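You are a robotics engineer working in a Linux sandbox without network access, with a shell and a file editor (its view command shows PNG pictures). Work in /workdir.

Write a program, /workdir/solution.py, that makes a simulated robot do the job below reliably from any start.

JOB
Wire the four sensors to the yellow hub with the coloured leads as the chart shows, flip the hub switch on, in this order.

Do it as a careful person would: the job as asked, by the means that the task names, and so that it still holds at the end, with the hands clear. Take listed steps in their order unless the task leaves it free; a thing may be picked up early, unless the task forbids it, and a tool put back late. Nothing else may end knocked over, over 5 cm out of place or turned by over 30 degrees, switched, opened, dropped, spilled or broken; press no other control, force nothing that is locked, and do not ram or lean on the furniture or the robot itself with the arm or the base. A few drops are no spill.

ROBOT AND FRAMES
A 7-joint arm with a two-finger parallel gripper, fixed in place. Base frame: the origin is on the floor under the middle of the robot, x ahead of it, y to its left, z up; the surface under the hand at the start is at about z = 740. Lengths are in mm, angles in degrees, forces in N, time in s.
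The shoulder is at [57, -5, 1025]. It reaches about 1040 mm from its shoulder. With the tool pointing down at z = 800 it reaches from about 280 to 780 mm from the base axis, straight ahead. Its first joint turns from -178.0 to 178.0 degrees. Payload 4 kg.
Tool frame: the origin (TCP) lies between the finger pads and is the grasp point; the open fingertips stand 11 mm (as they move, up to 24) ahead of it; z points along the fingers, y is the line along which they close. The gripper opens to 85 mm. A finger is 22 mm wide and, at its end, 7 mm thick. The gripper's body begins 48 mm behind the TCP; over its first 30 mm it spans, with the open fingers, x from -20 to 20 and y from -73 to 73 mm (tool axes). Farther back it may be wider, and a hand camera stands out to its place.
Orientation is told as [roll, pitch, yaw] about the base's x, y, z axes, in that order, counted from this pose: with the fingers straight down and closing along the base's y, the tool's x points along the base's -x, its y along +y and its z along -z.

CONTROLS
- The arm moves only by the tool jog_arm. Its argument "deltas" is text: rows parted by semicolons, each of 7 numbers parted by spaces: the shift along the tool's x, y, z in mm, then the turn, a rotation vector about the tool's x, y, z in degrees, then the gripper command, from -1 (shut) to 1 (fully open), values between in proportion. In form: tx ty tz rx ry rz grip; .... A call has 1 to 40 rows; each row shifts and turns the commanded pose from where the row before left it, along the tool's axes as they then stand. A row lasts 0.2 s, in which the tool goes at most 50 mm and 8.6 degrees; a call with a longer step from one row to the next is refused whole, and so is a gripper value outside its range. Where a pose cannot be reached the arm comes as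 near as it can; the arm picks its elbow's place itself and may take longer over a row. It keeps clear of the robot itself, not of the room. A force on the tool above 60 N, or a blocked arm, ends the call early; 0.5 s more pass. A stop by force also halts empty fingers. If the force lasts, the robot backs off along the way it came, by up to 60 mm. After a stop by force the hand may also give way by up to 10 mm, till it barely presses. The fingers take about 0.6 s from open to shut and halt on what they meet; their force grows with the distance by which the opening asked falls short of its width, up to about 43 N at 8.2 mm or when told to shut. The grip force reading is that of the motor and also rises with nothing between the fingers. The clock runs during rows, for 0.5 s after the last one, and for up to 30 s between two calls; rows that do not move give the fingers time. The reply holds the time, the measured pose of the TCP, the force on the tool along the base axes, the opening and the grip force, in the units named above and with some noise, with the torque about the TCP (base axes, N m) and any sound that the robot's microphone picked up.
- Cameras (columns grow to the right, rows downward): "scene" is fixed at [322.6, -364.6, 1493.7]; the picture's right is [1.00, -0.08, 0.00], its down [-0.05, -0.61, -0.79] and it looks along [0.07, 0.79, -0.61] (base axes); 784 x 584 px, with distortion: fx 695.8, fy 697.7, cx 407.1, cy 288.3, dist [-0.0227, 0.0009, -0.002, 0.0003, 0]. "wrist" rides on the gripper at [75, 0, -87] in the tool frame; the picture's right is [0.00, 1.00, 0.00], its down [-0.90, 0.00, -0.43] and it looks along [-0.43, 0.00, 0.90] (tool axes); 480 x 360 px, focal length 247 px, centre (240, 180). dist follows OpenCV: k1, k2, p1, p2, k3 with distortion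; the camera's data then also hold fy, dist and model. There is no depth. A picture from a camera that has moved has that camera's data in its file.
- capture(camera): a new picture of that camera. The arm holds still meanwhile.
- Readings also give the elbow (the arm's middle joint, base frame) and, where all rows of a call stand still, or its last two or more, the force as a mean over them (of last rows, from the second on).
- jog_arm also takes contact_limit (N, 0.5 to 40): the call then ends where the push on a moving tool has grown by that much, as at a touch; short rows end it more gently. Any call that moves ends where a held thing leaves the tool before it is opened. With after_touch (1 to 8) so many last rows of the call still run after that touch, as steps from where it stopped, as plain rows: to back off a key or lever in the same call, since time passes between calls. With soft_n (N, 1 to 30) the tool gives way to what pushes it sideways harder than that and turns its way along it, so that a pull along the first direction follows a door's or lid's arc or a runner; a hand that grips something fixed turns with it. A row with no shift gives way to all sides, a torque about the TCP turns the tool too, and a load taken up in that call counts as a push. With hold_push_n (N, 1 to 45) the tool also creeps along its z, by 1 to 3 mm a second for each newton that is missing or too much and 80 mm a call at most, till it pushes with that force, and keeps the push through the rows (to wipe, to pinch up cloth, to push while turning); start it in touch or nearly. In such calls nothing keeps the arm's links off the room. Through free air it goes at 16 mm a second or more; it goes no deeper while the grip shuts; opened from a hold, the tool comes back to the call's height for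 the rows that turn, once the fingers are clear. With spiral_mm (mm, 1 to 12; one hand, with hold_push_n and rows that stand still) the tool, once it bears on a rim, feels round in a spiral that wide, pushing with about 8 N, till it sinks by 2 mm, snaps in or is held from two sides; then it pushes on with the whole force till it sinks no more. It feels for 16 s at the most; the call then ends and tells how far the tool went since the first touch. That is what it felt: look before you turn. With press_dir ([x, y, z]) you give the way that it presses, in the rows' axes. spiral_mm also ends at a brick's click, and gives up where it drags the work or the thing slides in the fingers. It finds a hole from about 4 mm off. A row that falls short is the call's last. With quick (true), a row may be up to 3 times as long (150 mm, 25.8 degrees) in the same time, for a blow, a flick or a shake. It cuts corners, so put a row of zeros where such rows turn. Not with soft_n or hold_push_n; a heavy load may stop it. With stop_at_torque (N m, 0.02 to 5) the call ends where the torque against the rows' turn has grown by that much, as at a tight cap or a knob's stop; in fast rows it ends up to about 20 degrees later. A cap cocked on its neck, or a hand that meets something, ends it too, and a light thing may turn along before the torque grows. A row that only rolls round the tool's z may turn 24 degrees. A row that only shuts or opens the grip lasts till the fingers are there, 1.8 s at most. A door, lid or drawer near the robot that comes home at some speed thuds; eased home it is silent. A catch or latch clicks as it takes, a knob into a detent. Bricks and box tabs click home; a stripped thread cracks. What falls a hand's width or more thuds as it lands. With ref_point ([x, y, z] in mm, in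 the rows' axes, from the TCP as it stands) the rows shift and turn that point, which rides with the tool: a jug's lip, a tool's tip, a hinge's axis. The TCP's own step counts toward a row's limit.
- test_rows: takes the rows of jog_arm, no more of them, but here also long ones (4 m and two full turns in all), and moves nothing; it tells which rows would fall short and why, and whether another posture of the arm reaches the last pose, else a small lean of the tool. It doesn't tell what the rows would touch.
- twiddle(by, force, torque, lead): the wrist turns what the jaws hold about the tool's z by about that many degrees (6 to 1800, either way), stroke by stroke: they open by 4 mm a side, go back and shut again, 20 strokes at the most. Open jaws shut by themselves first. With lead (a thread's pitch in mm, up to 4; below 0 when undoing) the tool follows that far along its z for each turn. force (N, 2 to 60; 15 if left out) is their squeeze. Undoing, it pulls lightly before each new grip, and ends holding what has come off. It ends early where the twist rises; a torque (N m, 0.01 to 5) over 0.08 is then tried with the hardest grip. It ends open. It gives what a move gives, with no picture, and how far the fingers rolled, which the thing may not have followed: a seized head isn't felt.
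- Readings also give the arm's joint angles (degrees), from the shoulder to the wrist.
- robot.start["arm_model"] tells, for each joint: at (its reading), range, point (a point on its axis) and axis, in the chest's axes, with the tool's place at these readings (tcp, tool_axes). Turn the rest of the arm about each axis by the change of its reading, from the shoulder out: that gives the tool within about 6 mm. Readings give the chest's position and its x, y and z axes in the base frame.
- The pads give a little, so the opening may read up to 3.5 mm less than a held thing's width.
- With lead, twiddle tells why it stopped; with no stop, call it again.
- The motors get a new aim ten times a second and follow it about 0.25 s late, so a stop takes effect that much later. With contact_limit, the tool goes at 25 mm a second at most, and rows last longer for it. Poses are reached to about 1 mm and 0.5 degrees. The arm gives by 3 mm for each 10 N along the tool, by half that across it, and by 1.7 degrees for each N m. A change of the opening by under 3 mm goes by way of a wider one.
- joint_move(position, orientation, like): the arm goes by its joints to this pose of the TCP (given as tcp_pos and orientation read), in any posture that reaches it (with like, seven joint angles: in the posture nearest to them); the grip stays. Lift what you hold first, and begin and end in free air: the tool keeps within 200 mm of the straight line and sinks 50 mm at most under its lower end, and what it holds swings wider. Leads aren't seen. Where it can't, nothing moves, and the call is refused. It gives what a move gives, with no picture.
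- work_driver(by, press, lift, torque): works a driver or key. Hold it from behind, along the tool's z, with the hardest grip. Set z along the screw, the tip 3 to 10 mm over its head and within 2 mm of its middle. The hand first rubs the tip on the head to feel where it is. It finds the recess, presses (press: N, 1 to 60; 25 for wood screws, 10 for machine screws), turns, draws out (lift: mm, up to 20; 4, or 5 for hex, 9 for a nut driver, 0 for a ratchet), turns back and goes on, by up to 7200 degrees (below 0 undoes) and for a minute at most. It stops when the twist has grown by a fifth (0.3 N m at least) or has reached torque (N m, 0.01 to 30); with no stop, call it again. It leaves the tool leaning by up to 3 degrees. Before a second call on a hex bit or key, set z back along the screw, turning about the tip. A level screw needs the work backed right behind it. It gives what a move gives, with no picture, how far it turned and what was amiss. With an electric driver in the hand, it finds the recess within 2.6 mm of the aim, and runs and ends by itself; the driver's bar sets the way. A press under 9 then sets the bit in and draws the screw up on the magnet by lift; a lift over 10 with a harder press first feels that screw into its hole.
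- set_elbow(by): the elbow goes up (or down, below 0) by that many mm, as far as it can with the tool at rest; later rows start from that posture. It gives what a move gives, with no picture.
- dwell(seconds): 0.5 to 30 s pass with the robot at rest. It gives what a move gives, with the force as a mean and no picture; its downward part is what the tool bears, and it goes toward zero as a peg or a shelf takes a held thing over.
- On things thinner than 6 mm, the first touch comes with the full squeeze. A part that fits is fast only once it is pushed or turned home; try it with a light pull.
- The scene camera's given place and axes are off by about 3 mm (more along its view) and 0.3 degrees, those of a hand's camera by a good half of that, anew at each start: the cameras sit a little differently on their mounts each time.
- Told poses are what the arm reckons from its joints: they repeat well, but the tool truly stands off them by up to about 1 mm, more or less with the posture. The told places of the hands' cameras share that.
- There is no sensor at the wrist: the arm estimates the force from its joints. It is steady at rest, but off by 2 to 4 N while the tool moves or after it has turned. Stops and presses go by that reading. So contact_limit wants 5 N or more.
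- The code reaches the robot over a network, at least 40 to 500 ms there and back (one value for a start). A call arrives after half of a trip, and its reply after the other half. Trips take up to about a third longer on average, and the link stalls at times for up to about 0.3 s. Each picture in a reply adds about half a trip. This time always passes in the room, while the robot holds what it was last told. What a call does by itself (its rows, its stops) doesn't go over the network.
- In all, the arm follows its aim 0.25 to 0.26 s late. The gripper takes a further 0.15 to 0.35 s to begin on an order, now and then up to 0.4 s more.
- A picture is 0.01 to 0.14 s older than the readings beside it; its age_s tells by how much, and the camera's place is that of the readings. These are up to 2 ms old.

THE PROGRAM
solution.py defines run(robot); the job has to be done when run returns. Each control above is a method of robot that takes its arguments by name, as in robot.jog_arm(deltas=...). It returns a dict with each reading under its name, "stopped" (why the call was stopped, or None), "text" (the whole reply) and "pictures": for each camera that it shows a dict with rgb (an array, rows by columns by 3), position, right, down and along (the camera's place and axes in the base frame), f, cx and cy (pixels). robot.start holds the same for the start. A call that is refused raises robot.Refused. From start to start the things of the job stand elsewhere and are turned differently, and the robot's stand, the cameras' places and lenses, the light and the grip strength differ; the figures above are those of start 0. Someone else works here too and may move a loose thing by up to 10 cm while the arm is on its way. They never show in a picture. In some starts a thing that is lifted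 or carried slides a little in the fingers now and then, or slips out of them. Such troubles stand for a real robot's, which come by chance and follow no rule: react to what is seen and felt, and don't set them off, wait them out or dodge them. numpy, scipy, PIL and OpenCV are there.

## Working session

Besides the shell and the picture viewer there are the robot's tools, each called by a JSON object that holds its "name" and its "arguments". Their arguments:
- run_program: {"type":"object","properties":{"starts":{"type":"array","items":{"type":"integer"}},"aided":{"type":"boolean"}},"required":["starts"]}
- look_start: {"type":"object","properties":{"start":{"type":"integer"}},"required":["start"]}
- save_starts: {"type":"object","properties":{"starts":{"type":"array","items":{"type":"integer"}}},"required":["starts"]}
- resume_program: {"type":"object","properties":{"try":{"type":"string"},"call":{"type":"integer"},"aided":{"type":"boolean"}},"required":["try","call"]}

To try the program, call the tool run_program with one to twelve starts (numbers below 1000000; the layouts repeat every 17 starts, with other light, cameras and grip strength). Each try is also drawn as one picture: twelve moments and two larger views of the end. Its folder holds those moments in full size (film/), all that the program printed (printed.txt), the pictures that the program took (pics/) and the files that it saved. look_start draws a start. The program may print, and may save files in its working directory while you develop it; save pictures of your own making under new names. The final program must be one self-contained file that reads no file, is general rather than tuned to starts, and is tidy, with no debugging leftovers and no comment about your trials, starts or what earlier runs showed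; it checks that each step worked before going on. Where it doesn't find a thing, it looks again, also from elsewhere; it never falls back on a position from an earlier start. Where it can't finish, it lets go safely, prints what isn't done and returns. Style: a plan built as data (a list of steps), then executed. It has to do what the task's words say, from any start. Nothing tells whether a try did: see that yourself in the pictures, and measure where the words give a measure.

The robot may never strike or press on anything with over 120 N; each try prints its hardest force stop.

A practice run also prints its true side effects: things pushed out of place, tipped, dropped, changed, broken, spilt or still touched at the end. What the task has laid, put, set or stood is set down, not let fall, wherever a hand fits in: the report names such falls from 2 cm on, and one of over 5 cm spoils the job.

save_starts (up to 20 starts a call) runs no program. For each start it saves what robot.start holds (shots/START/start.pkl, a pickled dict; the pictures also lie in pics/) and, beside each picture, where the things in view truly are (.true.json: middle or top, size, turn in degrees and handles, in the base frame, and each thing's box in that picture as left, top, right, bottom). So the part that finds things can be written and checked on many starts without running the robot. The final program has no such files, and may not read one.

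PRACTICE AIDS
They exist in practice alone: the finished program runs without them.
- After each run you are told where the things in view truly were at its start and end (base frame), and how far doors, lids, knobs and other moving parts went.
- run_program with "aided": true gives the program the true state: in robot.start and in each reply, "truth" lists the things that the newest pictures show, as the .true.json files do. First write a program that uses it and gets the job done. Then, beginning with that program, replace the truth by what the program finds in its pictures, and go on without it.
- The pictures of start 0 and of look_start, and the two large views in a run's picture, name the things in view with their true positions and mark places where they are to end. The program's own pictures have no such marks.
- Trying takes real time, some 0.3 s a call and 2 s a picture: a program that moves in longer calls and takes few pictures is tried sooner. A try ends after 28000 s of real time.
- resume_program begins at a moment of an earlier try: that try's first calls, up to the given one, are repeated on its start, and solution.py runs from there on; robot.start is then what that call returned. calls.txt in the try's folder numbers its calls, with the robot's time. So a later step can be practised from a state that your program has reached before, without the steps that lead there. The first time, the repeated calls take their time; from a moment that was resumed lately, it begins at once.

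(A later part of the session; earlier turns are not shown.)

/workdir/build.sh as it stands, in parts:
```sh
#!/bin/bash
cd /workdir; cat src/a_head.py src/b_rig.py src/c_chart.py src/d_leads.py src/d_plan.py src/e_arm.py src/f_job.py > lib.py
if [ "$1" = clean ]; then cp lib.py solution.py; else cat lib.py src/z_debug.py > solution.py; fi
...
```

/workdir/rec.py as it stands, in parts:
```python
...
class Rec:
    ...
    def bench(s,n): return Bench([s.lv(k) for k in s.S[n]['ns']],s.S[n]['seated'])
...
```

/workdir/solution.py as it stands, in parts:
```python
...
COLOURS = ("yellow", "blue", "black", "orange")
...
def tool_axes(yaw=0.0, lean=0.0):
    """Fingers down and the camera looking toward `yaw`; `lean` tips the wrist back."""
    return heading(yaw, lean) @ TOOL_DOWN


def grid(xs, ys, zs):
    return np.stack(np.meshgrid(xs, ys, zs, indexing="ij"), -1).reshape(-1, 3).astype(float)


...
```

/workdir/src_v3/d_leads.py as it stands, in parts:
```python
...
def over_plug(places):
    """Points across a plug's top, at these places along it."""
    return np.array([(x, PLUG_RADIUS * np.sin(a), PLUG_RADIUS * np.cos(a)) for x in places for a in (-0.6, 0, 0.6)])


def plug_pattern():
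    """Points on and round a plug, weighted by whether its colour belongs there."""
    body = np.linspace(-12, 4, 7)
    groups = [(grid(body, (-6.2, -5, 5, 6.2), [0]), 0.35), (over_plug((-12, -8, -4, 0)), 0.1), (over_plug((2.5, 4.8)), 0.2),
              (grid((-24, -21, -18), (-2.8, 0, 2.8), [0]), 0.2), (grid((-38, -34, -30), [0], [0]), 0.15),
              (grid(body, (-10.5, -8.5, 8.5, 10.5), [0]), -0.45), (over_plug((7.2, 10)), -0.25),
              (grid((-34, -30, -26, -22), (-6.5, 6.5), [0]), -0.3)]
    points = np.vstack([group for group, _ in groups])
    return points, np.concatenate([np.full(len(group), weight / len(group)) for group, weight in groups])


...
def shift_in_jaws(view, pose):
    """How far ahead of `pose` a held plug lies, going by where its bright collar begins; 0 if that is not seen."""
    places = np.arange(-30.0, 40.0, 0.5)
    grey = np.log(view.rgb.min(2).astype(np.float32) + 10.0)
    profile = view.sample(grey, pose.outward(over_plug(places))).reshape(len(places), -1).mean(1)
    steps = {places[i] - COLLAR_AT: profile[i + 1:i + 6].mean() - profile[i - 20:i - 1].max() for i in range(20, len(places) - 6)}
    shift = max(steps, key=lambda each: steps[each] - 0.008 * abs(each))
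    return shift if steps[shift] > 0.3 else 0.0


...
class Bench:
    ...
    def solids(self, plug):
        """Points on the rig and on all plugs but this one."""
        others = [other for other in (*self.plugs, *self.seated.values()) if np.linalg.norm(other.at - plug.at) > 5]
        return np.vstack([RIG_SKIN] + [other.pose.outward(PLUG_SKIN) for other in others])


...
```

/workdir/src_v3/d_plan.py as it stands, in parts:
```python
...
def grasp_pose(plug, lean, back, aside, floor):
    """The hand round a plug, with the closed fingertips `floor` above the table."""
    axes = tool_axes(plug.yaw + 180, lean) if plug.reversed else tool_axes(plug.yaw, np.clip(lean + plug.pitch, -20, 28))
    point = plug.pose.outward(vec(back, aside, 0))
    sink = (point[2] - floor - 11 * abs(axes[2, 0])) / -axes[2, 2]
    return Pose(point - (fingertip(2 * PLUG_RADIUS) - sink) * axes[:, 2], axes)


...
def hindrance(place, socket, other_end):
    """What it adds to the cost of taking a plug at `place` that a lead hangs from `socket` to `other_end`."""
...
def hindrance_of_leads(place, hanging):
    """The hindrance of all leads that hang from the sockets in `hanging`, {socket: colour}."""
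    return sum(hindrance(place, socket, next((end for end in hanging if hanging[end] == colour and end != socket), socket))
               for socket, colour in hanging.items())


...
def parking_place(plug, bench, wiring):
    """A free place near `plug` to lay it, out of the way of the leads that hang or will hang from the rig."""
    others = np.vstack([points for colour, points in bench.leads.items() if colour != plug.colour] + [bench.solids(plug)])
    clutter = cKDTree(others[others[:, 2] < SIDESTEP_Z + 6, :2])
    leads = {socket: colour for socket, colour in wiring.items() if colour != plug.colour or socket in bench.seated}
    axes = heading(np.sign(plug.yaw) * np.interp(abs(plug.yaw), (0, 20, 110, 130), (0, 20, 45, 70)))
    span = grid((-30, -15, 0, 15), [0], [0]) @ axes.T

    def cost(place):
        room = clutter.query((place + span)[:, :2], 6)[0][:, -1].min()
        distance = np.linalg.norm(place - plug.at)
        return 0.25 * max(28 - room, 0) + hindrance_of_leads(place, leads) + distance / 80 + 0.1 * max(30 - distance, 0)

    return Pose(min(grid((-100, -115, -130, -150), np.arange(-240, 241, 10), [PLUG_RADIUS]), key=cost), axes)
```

```bash
cd /workdir && python3 - <<'E'
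def sub(path,old,new):
    s=open(path).read(); assert s.count(old)==1,(path,old); open(path,'w').write(s.replace(old,new))
sub('src/d_leads.py','''    groups = [(grid(body, (-6.2, -5, 5, 6.2), [0]), 0.35), (over_plug((-12, -8, -4, 0)), 0.1), (over_plug((2.5, 4.8)), 0.2),
''','''    groups = [(grid(body, (-6.2, -5, 5, 6.2), [0]), 0.35),
              (over_plug((-12, -8, -4, 0)), 0.1), (over_plug((2.5, 4.8)), 0.2),
''')
sub('src/d_leads.py','''profile[i - 20:i - 1].max() for i in range(20, len(places) - 6)}''','''profile[i - 20:i - 1].max()
             for i in range(20, len(places) - 6)}''')
sub('src/d_plan.py','''    axes = tool_axes(plug.yaw + 180, lean) if plug.reversed else tool_axes(plug.yaw, np.clip(lean + plug.pitch, -20, 28))
''','''    if plug.reversed:
        axes = tool_axes(plug.yaw + 180, lean)
    else:
        axes = tool_axes(plug.yaw, np.clip(lean + plug.pitch, -20, 28))
''')
sub('src/d_plan.py','''    return sum(hindrance(place, socket, next((end for end in hanging if hanging[end] == colour and end != socket), socket))
               for socket, colour in hanging.items())
''','''    other_ends = {a: b for a in hanging for b in hanging if a != b and hanging[a] == hanging[b]}
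    return sum(hindrance(place, socket, other_ends.get(socket, socket)) for socket in hanging)
''')
sub('src/d_plan.py','''    others = np.vstack([points for colour, points in bench.leads.items() if colour != plug.colour] + [bench.solids(plug)])
''','''    others = np.vstack([bench.leads[colour] for colour in COLOURS if colour != plug.colour] + [bench.solids(plug)])
''')
E
./build.sh clean; awk 'length>120' solution.py; grep -nE "open\(|pickle|truth|start [0-9]|trial|debug" solution.py; wc -l solution.py; rm -rf src_v4; cp -r src src_v4; md5sum solution.py
```

```text
1171 solution.py
64972aa72ccdc2f7ed4c7b1e1826b90c  solution.py
```

{"name": "run_program", "arguments": {"starts": [1003,1004,1005,1006,1007,1008,1009,1010,1011,1012,1013,1014]}}

```text
start 1003: the program ran to its end; ended at 434 s after 290 calls; force stops 0; side effects: none; picture: runs/017_start1003/film.png
truly, at the start (base frame, mm): yellow lead middle [115.0, 454.0, 743.0]; yellow plug middle [204.0, 549.0, 747.0], turned -55.0 degrees; yellow plug middle [236.0, 505.0, 747.0], turned -55.0 degrees; black lead middle [332.0, 182.0, 743.0]; black plug middle [364.0, 308.0, 747.0], turned -25.0 degrees; black plug middle [413.0, 285.0, 747.0], turned -25.0 degrees; orange lead middle [436.0, 142.0, 743.0]; orange plug middle [494.0, 260.0, 747.0], turned -39.0 degrees; orange plug middle [536.0, 226.0, 747.0], turned -39.0 degrees; blue lead middle [287.0, 331.0, 743.0]; blue plug middle [344.0, 448.0, 747.0], turned -38.0 degrees; blue plug middle [386.0, 415.0, 747.0], turned -38.0 degrees; hub switch middle [454.0, 454.0, 831.0], turned to 0.0 degrees (shut 0.0, open 90.0)
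truly, at the end (base frame, mm): yellow lead middle [245.0, 434.0, 761.0]; yellow plug middle [257.0, 590.0, 785.0], turned -45.0 degrees; yellow plug middle [409.0, 438.0, 785.0], turned -46.0 degrees; black lead middle [385.0, 298.0, 762.0]; black plug middle [381.0, 466.0, 785.0], turned -45.0 degrees; black plug middle [551.0, 296.0, 785.0], turned -45.0 degrees; orange lead middle [451.0, 220.0, 761.0]; orange plug middle [494.0, 353.0, 785.0], turned -45.0 degrees; orange plug middle [590.0, 257.0, 785.0], turned -45.0 degrees; blue lead middle [296.0, 388.0, 762.0]; blue plug middle [296.0, 551.0, 785.0], turned -46.0 degrees; blue plug middle [466.0, 381.0, 785.0], turned -45.0 degrees; hub switch middle [454.0, 454.0, 831.0], turned to 90.0 degrees (shut 0.0, open 90.0); wiring chart middle [654.0, 542.0, 873.0], turned -47.0 degrees
truly, parts that move: hub switch turns from 0 (shut) to 90 (open) degrees: 0 at the start, 0 to 90 on the way, 90 at the end
The chart shows yellow: LOW to 3, blue: MID to 5, black: HIGH to 2, orange: TOP to 6
Done: the sensors are wired as the chart shows and the hub is switched on.

start 1004: the program ran to its end; ended at 537 s after 318 calls; force stops 0; side effects: none; picture: runs/017_start1004/film.png
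truly, at the start (base frame, mm): yellow lead middle [131.0, 556.0, 743.0]; yellow plug middle [238.0, 632.0, 747.0], turned -66.0 degrees; yellow plug middle [260.0, 582.0, 747.0], turned -66.0 degrees; black lead middle [302.0, 220.0, 743.0]; black plug middle [353.0, 324.0, 747.0], turned -45.0 degrees; black plug middle [424.0, 302.0, 747.0], turned -50.0 degrees; orange lead middle [493.0, 93.0, 743.0]; orange plug middle [510.0, 222.0, 747.0], turned -19.0 degrees; orange plug middle [561.0, 205.0, 747.0], turned -19.0 degrees; blue lead middle [266.0, 351.0, 743.0]; blue plug middle [328.0, 460.0, 747.0], turned -38.0 degrees; blue plug middle [372.0, 434.0, 747.0], turned -44.0 degrees; hub switch middle [454.0, 454.0, 831.0], turned to 0.0 degrees (shut 0.0, open 90.0)
truly, at the end (base frame, mm): yellow lead middle [250.0, 428.0, 761.0]; yellow plug middle [257.0, 589.0, 785.0], turned -45.0 degrees; yellow plug middle [409.0, 438.0, 785.0], turned -45.0 degrees; black lead middle [386.0, 298.0, 760.0]; black plug middle [381.0, 466.0, 785.0], turned -45.0 degrees; black plug middle [551.0, 296.0, 785.0], turned -45.0 degrees; orange lead middle [452.0, 219.0, 762.0]; orange plug middle [494.0, 353.0, 785.0], turned -45.0 degrees; orange plug middle [590.0, 257.0, 785.0], turned -45.0 degrees; blue lead middle [301.0, 383.0, 761.0]; blue plug middle [296.0, 551.0, 785.0], turned -45.0 degrees; blue plug middle [466.0, 381.0, 785.0], turned -45.0 degrees; hub switch middle [454.0, 454.0, 831.0], turned to 89.9 degrees (shut 0.0, open 90.0); wiring chart middle [578.0, 622.0, 873.0], turned -48.0 degrees
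truly, parts that move: hub switch turns from 0 (shut) to 90 (open) degrees: 0 at the start, 0 to 89.9 on the way, 89.9 at the end
The chart shows yellow: LOW to 3, blue: MID to 5, black: HIGH to 2, orange: TOP to 6
Done: the sensors are wired as the chart shows and the hub is switched on.

start 1005: the program ran to its end; ended at 480 s after 270 calls; force stops 0; side effects: none; picture: runs/017_start1005/film.png
truly, at the start (base frame, mm): yellow lead middle [131.0, 532.0, 743.0]; yellow plug middle [243.0, 599.0, 747.0], turned -71.0 degrees; yellow plug middle [261.0, 548.0, 747.0], turned -71.0 degrees; black lead middle [361.0, 262.0, 744.0]; black plug middle [411.0, 383.0, 747.0], turned -36.0 degrees; black plug middle [455.0, 351.0, 747.0], turned -36.0 degrees; orange lead middle [334.0, 127.0, 743.0]; orange plug middle [390.0, 245.0, 747.0], turned -37.0 degrees; orange plug middle [433.0, 213.0, 747.0], turned -37.0 degrees; blue lead middle [257.0, 355.0, 743.0]; blue plug middle [280.0, 483.0, 747.0], turned -22.0 degrees; blue plug middle [330.0, 463.0, 747.0], turned -22.0 degrees; hub switch middle [419.0, 489.0, 831.0], turned to 0.0 degrees (shut 0.0, open 90.0)
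truly, at the end (base frame, mm): yellow lead middle [212.0, 467.0, 763.0]; yellow plug middle [222.0, 625.0, 785.0], turned -45.0 degrees; yellow plug middle [374.0, 473.0, 785.0], turned -45.0 degrees; black lead middle [349.0, 334.0, 764.0]; black plug middle [346.0, 501.0, 785.0], turned -45.0 degrees; black plug middle [515.0, 331.0, 785.0], turned -45.0 degrees; orange lead middle [421.0, 250.0, 761.0]; orange plug middle [459.0, 388.0, 785.0], turned -45.0 degrees; orange plug middle [554.0, 293.0, 785.0], turned -45.0 degrees; blue lead middle [263.0, 421.0, 760.0]; blue plug middle [261.0, 586.0, 785.0], turned -45.0 degrees; blue plug middle [430.0, 417.0, 785.0], turned -47.0 degrees; hub switch middle [419.0, 489.0, 831.0], turned to 90.0 degrees (shut 0.0, open 90.0)
truly, parts that move: hub switch turns from 0 (shut) to 90 (open) degrees: 0 at the start, 0 to 90 on the way, 90 at the end
The chart shows yellow: LOW to 3, blue: MID to 5, black: HIGH to 2, orange: TOP to 6
Done: the sensors are wired as the chart shows and the hub is switched on.

start 1006: the program ran to its end; ended at 443 s after 286 calls; force stops 0; side effects: none; picture: runs/017_start1006/film.png
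truly, at the start (base frame, mm): yellow lead middle [130.0, 324.0, 743.0]; yellow plug middle [227.0, 412.0, 747.0], turned -59.0 degrees; yellow plug middle [253.0, 366.0, 747.0], turned -63.0 degrees; black lead middle [319.0, 295.0, 743.0]; black plug middle [438.0, 345.0, 747.0], turned -80.0 degrees; black plug middle [452.0, 291.0, 747.0], turned -80.0 degrees; orange lead middle [451.0, 71.0, 743.0]; orange plug middle [526.0, 178.0, 747.0], turned -47.0 degrees; orange plug middle [563.0, 139.0, 747.0], turned -47.0 degrees; blue lead middle [244.0, 351.0, 744.0]; blue plug middle [339.0, 475.0, 747.0], turned -46.0 degrees; blue plug middle [339.0, 392.0, 747.0], turned -41.0 degrees; hub switch middle [489.0, 419.0, 831.0], turned to 0.0 degrees (shut 0.0, open 90.0)
truly, at the end (base frame, mm): yellow lead middle [289.0, 390.0, 761.0]; yellow plug middle [293.0, 554.0, 785.0], turned -45.0 degrees; yellow plug middle [445.0, 402.0, 785.0], turned -45.0 degrees; black lead middle [419.0, 265.0, 762.0]; black plug middle [416.0, 430.0, 785.0], turned -45.0 degrees; black plug middle [586.0, 261.0, 785.0], turned -45.0 degrees; orange lead middle [491.0, 179.0, 761.0]; orange plug middle [529.0, 317.0, 785.0], turned -45.0 degrees; orange plug middle [625.0, 222.0, 785.0], turned -45.0 degrees; blue lead middle [333.0, 350.0, 764.0]; blue plug middle [331.0, 515.0, 785.0], turned -45.0 degrees; blue plug middle [501.0, 346.0, 785.0], turned -45.0 degrees; hub switch middle [489.0, 419.0, 831.0], turned to 89.6 degrees (shut 0.0, open 90.0); wiring chart middle [604.0, 591.0, 873.0], turned -47.0 degrees
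truly, parts that move: hub switch turns from 0 (shut) to 90 (open) degrees: 0 at the start, 0 to 89.7 on the way, 89.6 at the end
The chart shows yellow: LOW to 3, blue: MID to 5, black: HIGH to 2, orange: TOP to 6
Done: the sensors are wired as the chart shows and the hub is switched on.

start 1007: the program ran to its end; ended at 453 s after 272 calls; force stops 0; side effects: none; picture: runs/017_start1007/film.png
truly, at the start (base frame, mm): yellow lead middle [192.0, 512.0, 743.0]; yellow plug middle [234.0, 629.0, 747.0], turned -40.0 degrees; yellow plug middle [295.0, 605.0, 747.0], turned -35.0 degrees; black lead middle [365.0, 224.0, 743.0]; black plug middle [393.0, 352.0, 747.0], turned -24.0 degrees; black plug middle [441.0, 329.0, 747.0], turned -30.0 degrees; orange lead middle [394.0, 253.0, 745.0]; orange plug middle [513.0, 307.0, 747.0], turned -79.0 degrees; orange plug middle [525.0, 254.0, 747.0], turned -76.0 degrees; blue lead middle [206.0, 483.0, 745.0]; blue plug middle [329.0, 530.0, 747.0], turned -79.0 degrees; blue plug middle [336.0, 477.0, 747.0], turned -78.0 degrees; hub switch middle [489.0, 489.0, 831.0], turned to 0.0 degrees (shut 0.0, open 90.0)
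truly, at the end (base frame, mm): yellow lead middle [286.0, 464.0, 762.0]; yellow plug middle [292.0, 625.0, 786.0], turned -45.0 degrees; yellow plug middle [445.0, 473.0, 785.0], turned -45.0 degrees; black lead middle [419.0, 336.0, 762.0]; black plug middle [416.0, 501.0, 785.0], turned -45.0 degrees; black plug middle [586.0, 331.0, 785.0], turned -45.0 degrees; orange lead middle [493.0, 249.0, 761.0]; orange plug middle [529.0, 388.0, 785.0], turned -45.0 degrees; orange plug middle [625.0, 292.0, 785.0], turned -45.0 degrees; blue lead middle [336.0, 419.0, 761.0]; blue plug middle [331.0, 586.0, 785.0], turned -45.0 degrees; blue plug middle [501.0, 416.0, 785.0], turned -45.0 degrees; hub switch middle [489.0, 489.0, 831.0], turned to 90.0 degrees (shut 0.0, open 90.0); wiring chart middle [638.0, 625.0, 873.0], turned -48.0 degrees
truly, parts that move: hub switch turns from 0 (shut) to 90 (open) degrees: 0 at the start, 0 to 90 on the way, 90 at the end
The chart shows yellow: LOW to 3, blue: MID to 5, black: HIGH to 2, orange: TOP to 6
Done: the sensors are wired as the chart shows and the hub is switched on.

start 1008: the program ran to its end; ended at 446 s after 270 calls; force stops 0; side effects: none; picture: runs/017_start1008/film.png
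truly, at the start (base frame, mm): yellow lead middle [301.0, 48.0, 744.0]; yellow plug middle [400.0, 134.0, 747.0], turned -61.0 degrees; yellow plug middle [426.0, 86.0, 747.0], turned -62.0 degrees; black lead middle [342.0, -169.0, 743.0]; black plug middle [467.0, -132.0, 747.0], turned -86.0 degrees; black plug middle [471.0, -186.0, 747.0], turned -86.0 degrees; orange lead middle [415.0, -298.0, 743.0]; orange plug middle [541.0, -262.0, 747.0], turned -86.0 degrees; orange plug middle [545.0, -316.0, 747.0], turned -86.0 degrees; blue lead middle [391.0, 21.0, 743.0]; blue plug middle [519.0, 45.0, 747.0], turned -91.0 degrees; blue plug middle [518.0, -9.0, 747.0], turned -91.0 degrees; hub switch middle [592.0, -50.0, 831.0], turned to 0.0 degrees (shut 0.0, open 90.0)
truly, at the end (base frame, mm): yellow lead middle [430.0, 74.0, 761.0]; yellow plug middle [549.0, 185.0, 785.0], turned -90.0 degrees; yellow plug middle [549.0, -30.0, 785.0], turned -90.0 degrees; black lead middle [434.0, -107.0, 763.0]; black plug middle [549.0, 10.0, 785.0], turned -90.0 degrees; black plug middle [549.0, -230.0, 785.0], turned -90.0 degrees; orange lead middle [424.0, -214.0, 762.0]; orange plug middle [549.0, -150.0, 785.0], turned -90.0 degrees; orange plug middle [549.0, -285.0, 786.0], turned -90.0 degrees; blue lead middle [433.0, 9.0, 762.0]; blue plug middle [549.0, 130.0, 785.0], turned -90.0 degrees; blue plug middle [549.0, -110.0, 785.0], turned -90.0 degrees; hub switch middle [592.0, -50.0, 831.0], turned to 90.0 degrees (shut 0.0, open 90.0); wiring chart middle [800.0, -108.0, 873.0], turned -93.0 degrees
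truly, parts that move: hub switch turns from 0 (shut) to 90 (open) degrees: 0 at the start, 0 to 90 on the way, 90 at the end
The chart shows yellow: LOW to 3, blue: MID to 5, black: HIGH to 2, orange: TOP to 6
Done: the sensors are wired as the chart shows and the hub is switched on.

start 1009: the program ran to its end; ended at 394 s after 270 calls; force stops 0; side effects: none; picture: runs/017_start1009/film.png
truly, at the start (base frame, mm): yellow lead middle [163.0, 441.0, 743.0]; yellow plug middle [219.0, 559.0, 747.0], turned -37.0 degrees; yellow plug middle [262.0, 526.0, 747.0], turned -37.0 degrees; black lead middle [343.0, 233.0, 743.0]; black plug middle [428.0, 332.0, 747.0], turned -52.0 degrees; black plug middle [461.0, 290.0, 747.0], turned -52.0 degrees; orange lead middle [513.0, 101.0, 743.0]; orange plug middle [519.0, 232.0, 747.0], turned -15.0 degrees; orange plug middle [572.0, 218.0, 747.0], turned -15.0 degrees; blue lead middle [272.0, 243.0, 744.0]; blue plug middle [292.0, 371.0, 747.0], turned -20.0 degrees; blue plug middle [339.0, 355.0, 747.0], turned -21.0 degrees; hub switch middle [454.0, 454.0, 831.0], turned to 0.0 degrees (shut 0.0, open 90.0)
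truly, at the end (base frame, mm): yellow lead middle [258.0, 423.0, 762.0]; yellow plug middle [257.0, 589.0, 785.0], turned -45.0 degrees; yellow plug middle [409.0, 437.0, 785.0], turned -45.0 degrees; black lead middle [385.0, 299.0, 762.0]; black plug middle [381.0, 466.0, 785.0], turned -45.0 degrees; black plug middle [551.0, 296.0, 785.0], turned -45.0 degrees; orange lead middle [451.0, 219.0, 762.0]; orange plug middle [494.0, 353.0, 785.0], turned -45.0 degrees; orange plug middle [589.0, 257.0, 785.0], turned -45.0 degrees; blue lead middle [293.0, 400.0, 762.0]; blue plug middle [295.0, 550.0, 786.0], turned -46.0 degrees; blue plug middle [466.0, 381.0, 785.0], turned -45.0 degrees; hub switch middle [454.0, 454.0, 831.0], turned to 90.0 degrees (shut 0.0, open 90.0); wiring chart middle [550.0, 643.0, 873.0], turned -45.0 degrees
truly, parts that move: hub switch turns from 0 (shut) to 90 (open) degrees: 0 at the start, 0 to 90 on the way, 90 at the end
The chart shows yellow: LOW to 3, blue: MID to 5, black: HIGH to 2, orange: TOP to 6
Done: the sensors are wired as the chart shows and the hub is switched on.

start 1010: the program ran to its end; ended at 453 s after 316 calls; force stops 0; side effects: none; picture: runs/017_start1010/film.png
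truly, at the start (base frame, mm): yellow lead middle [232.0, 426.0, 743.0]; yellow plug middle [292.0, 543.0, 747.0], turned -39.0 degrees; yellow plug middle [334.0, 509.0, 747.0], turned -39.0 degrees; black lead middle [392.0, 243.0, 744.0]; black plug middle [476.0, 336.0, 747.0], turned -50.0 degrees; black plug middle [514.0, 300.0, 747.0], turned -54.0 degrees; orange lead middle [370.0, 104.0, 743.0]; orange plug middle [473.0, 181.0, 747.0], turned -61.0 degrees; orange plug middle [498.0, 137.0, 747.0], turned -67.0 degrees; blue lead middle [273.0, 233.0, 743.0]; blue plug middle [316.0, 356.0, 747.0], turned -31.0 degrees; blue plug middle [362.0, 328.0, 747.0], turned -32.0 degrees; hub switch middle [489.0, 419.0, 831.0], turned to 0.0 degrees (shut 0.0, open 90.0)
truly, at the end (base frame, mm): yellow lead middle [283.0, 396.0, 762.0]; yellow plug middle [293.0, 554.0, 785.0], turned -45.0 degrees; yellow plug middle [444.0, 402.0, 785.0], turned -45.0 degrees; black lead middle [418.0, 265.0, 764.0]; black plug middle [416.0, 430.0, 785.0], turned -45.0 degrees; black plug middle [586.0, 261.0, 785.0], turned -45.0 degrees; orange lead middle [491.0, 179.0, 762.0]; orange plug middle [529.0, 317.0, 785.0], turned -45.0 degrees; orange plug middle [625.0, 222.0, 785.0], turned -45.0 degrees; blue lead middle [336.0, 347.0, 761.0]; blue plug middle [331.0, 515.0, 786.0], turned -45.0 degrees; blue plug middle [501.0, 346.0, 785.0], turned -46.0 degrees; hub switch middle [489.0, 419.0, 831.0], turned to 90.0 degrees (shut 0.0, open 90.0); wiring chart middle [604.0, 607.0, 873.0], turned -46.0 degrees
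truly, parts that move: hub switch turns from 0 (shut) to 90 (open) degrees: 0 at the start, 0 to 90 on the way, 90 at the end
The chart shows yellow: LOW to 3, blue: MID to 5, black: HIGH to 2, orange: TOP to 6
Done: the sensors are wired as the chart shows and the hub is switched on.

start 1011: the program ran to its end; ended at 411 s after 272 calls; force stops 0; side effects: none; picture: runs/017_start1011/film.png
truly, at the start (base frame, mm): yellow lead middle [167.0, 503.0, 743.0]; yellow plug middle [267.0, 588.0, 747.0], turned -62.0 degrees; yellow plug middle [293.0, 540.0, 747.0], turned -62.0 degrees; black lead middle [354.0, 211.0, 743.0]; black plug middle [421.0, 323.0, 747.0], turned -43.0 degrees; black plug middle [460.0, 287.0, 747.0], turned -43.0 degrees; orange lead middle [475.0, 117.0, 743.0]; orange plug middle [493.0, 246.0, 747.0], turned -20.0 degrees; orange plug middle [544.0, 228.0, 747.0], turned -20.0 degrees; blue lead middle [210.0, 380.0, 743.0]; blue plug middle [324.0, 444.0, 747.0], turned -72.0 degrees; blue plug middle [340.0, 393.0, 747.0], turned -72.0 degrees; hub switch middle [489.0, 419.0, 831.0], turned to 0.0 degrees (shut 0.0, open 90.0); valve middle [-14.0, 651.0, 752.0], turned 135.0 degrees
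truly, at the end (base frame, mm): yellow lead middle [286.0, 393.0, 762.0]; yellow plug middle [293.0, 554.0, 785.0], turned -45.0 degrees; yellow plug middle [445.0, 402.0, 785.0], turned -45.0 degrees; black lead middle [419.0, 265.0, 762.0]; black plug middle [416.0, 430.0, 785.0], turned -45.0 degrees; black plug middle [586.0, 261.0, 785.0], turned -45.0 degrees; orange lead middle [489.0, 181.0, 761.0]; orange plug middle [529.0, 317.0, 785.0], turned -45.0 degrees; orange plug middle [625.0, 222.0, 785.0], turned -45.0 degrees; blue lead middle [336.0, 348.0, 762.0]; blue plug middle [332.0, 515.0, 785.0], turned -45.0 degrees; blue plug middle [501.0, 346.0, 785.0], turned -45.0 degrees; hub switch middle [489.0, 419.0, 831.0], turned to 89.7 degrees (shut 0.0, open 90.0); wiring chart middle [626.0, 583.0, 873.0], turned -44.0 degrees
truly, parts that move: hub switch turns from 0 (shut) to 90 (open) degrees: 0 at the start, 0 to 89.7 on the way, 89.7 at the end
The chart shows yellow: LOW to 3, blue: MID to 5, black: HIGH to 2, orange: TOP to 6
Done: the sensors are wired as the chart shows and the hub is switched on.

start 1012: the program ran to its end; ended at 500 s after 277 calls; force stops 0; side effects: none; picture: runs/017_start1012/film.png
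truly, at the start (base frame, mm): yellow lead middle [155.0, 450.0, 743.0]; yellow plug middle [246.0, 543.0, 747.0], turned -56.0 degrees; yellow plug middle [277.0, 499.0, 747.0], turned -57.0 degrees; black lead middle [420.0, 347.0, 743.0]; black plug middle [466.0, 469.0, 747.0], turned -32.0 degrees; black plug middle [511.0, 440.0, 747.0], turned -32.0 degrees; orange lead middle [459.0, 204.0, 743.0]; orange plug middle [523.0, 318.0, 747.0], turned -41.0 degrees; orange plug middle [564.0, 282.0, 747.0], turned -41.0 degrees; blue lead middle [273.0, 475.0, 743.0]; blue plug middle [373.0, 559.0, 747.0], turned -62.0 degrees; blue plug middle [399.0, 511.0, 747.0], turned -62.0 degrees; hub switch middle [525.0, 525.0, 831.0], turned to 0.0 degrees (shut 0.0, open 90.0)
truly, at the end (base frame, mm): yellow lead middle [318.0, 502.0, 762.0]; yellow plug middle [328.0, 660.0, 785.0], turned -45.0 degrees; yellow plug middle [480.0, 508.0, 785.0], turned -45.0 degrees; black lead middle [456.0, 369.0, 762.0]; black plug middle [452.0, 536.0, 785.0], turned -45.0 degrees; black plug middle [621.0, 367.0, 785.0], turned -45.0 degrees; orange lead middle [527.0, 285.0, 761.0]; orange plug middle [565.0, 423.0, 785.0], turned -45.0 degrees; orange plug middle [660.0, 328.0, 785.0], turned -45.0 degrees; blue lead middle [371.0, 454.0, 762.0]; blue plug middle [367.0, 621.0, 785.0], turned -45.0 degrees; blue plug middle [536.0, 452.0, 785.0], turned -45.0 degrees; hub switch middle [525.0, 525.0, 831.0], turned to 90.0 degrees (shut 0.0, open 90.0); wiring chart middle [665.0, 665.0, 873.0], turned -44.0 degrees
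truly, parts that move: hub switch turns from 0 (shut) to 90 (open) degrees: 0 at the start, 0 to 90 on the way, 90 at the end
The chart shows yellow: LOW to 3, blue: MID to 5, black: HIGH to 2, orange: TOP to 6
Done: the sensors are wired as the chart shows and the hub is switched on.

start 1013: the program ran to its end; ended at 426 s after 268 calls; force stops 0; side effects: none; picture: runs/017_start1013/film.png
truly, at the start (base frame, mm): yellow lead middle [350.0, 170.0, 744.0]; yellow plug middle [481.0, 208.0, 747.0], turned -82.0 degrees; yellow plug middle [472.0, 161.0, 747.0], turned -85.0 degrees; black lead middle [363.0, -109.0, 743.0]; black plug middle [482.0, -55.0, 747.0], turned -77.0 degrees; black plug middle [494.0, -107.0, 747.0], turned -77.0 degrees; orange lead middle [371.0, -224.0, 743.0]; orange plug middle [498.0, -193.0, 747.0], turned -88.0 degrees; orange plug middle [500.0, -247.0, 747.0], turned -88.0 degrees; blue lead middle [391.0, 79.0, 743.0]; blue plug middle [517.0, 42.0, 747.0], turned -117.0 degrees; blue plug middle [491.0, -6.0, 747.0], turned -119.0 degrees; hub switch middle [592.0, 0.0, 831.0], turned to 0.0 degrees (shut 0.0, open 90.0); valve middle [400.0, 520.0, 752.0], turned 90.0 degrees
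truly, at the end (base frame, mm): yellow lead middle [430.0, 131.0, 761.0]; yellow plug middle [548.0, 235.0, 785.0], turned -90.0 degrees; yellow plug middle [549.0, 20.0, 785.0], turned -91.0 degrees; black lead middle [434.0, -54.0, 761.0]; black plug middle [549.0, 60.0, 785.0], turned -90.0 degrees; black plug middle [549.0, -179.0, 785.0], turned -91.0 degrees; orange lead middle [424.0, -165.0, 762.0]; orange plug middle [549.0, -100.0, 785.0], turned -90.0 degrees; orange plug middle [549.0, -235.0, 785.0], turned -90.0 degrees; blue lead middle [433.0, 63.0, 762.0]; blue plug middle [549.0, 180.0, 785.0], turned -90.0 degrees; blue plug middle [549.0, -60.0, 785.0], turned -90.0 degrees; hub switch middle [592.0, 0.0, 831.0], turned to 90.0 degrees (shut 0.0, open 90.0); wiring chart middle [792.0, 16.0, 873.0], turned -87.0 degrees
truly, parts that move: hub switch turns from 0 (shut) to 90 (open) degrees: 0 at the start, 0 to 90 on the way, 90 at the end
The chart shows yellow: LOW to 3, blue: MID to 5, black: HIGH to 2, orange: TOP to 6
Done: the sensors are wired as the chart shows and the hub is switched on.

start 1014: the program ran to its end; ended at 506 s after 296 calls; force stops 0; side effects: none; picture: runs/017_start1014/film.png
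truly, at the start (base frame, mm): yellow lead middle [243.0, 539.0, 743.0]; yellow plug middle [332.0, 636.0, 747.0], turned -54.0 degrees; yellow plug middle [363.0, 592.0, 747.0], turned -54.0 degrees; black lead middle [432.0, 269.0, 743.0]; black plug middle [491.0, 386.0, 747.0], turned -39.0 degrees; black plug middle [533.0, 352.0, 747.0], turned -39.0 degrees; orange lead middle [622.0, 207.0, 743.0]; orange plug middle [643.0, 336.0, 747.0], turned -21.0 degrees; orange plug middle [694.0, 317.0, 747.0], turned -21.0 degrees; blue lead middle [350.0, 374.0, 743.0]; blue plug middle [409.0, 491.0, 747.0], turned -39.0 degrees; blue plug middle [451.0, 457.0, 747.0], turned -39.0 degrees; hub switch middle [525.0, 525.0, 831.0], turned to 0.0 degrees (shut 0.0, open 90.0)
truly, at the end (base frame, mm): yellow lead middle [319.0, 502.0, 761.0]; yellow plug middle [328.0, 660.0, 785.0], turned -45.0 degrees; yellow plug middle [480.0, 508.0, 785.0], turned -45.0 degrees; black lead middle [454.0, 371.0, 762.0]; black plug middle [452.0, 536.0, 785.0], turned -45.0 degrees; black plug middle [621.0, 367.0, 785.0], turned -45.0 degrees; orange lead middle [522.0, 289.0, 761.0]; orange plug middle [565.0, 423.0, 785.0], turned -45.0 degrees; orange plug middle [660.0, 328.0, 785.0], turned -45.0 degrees; blue lead middle [371.0, 454.0, 761.0]; blue plug middle [367.0, 621.0, 785.0], turned -45.0 degrees; blue plug middle [536.0, 452.0, 785.0], turned -45.0 degrees; hub switch middle [525.0, 525.0, 831.0], turned to 89.9 degrees (shut 0.0, open 90.0); wiring chart middle [673.0, 656.0, 873.0], turned -45.0 degrees
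truly, parts that move: hub switch turns from 0 (shut) to 90 (open) degrees: 0 at the start, 0 to 89.9 on the way, 89.9 at the end
The chart shows yellow: LOW to 3, blue: MID to 5, black: HIGH to 2, orange: TOP to 6
Done: the sensors are wired as the chart shows and the hub is switched on.
```

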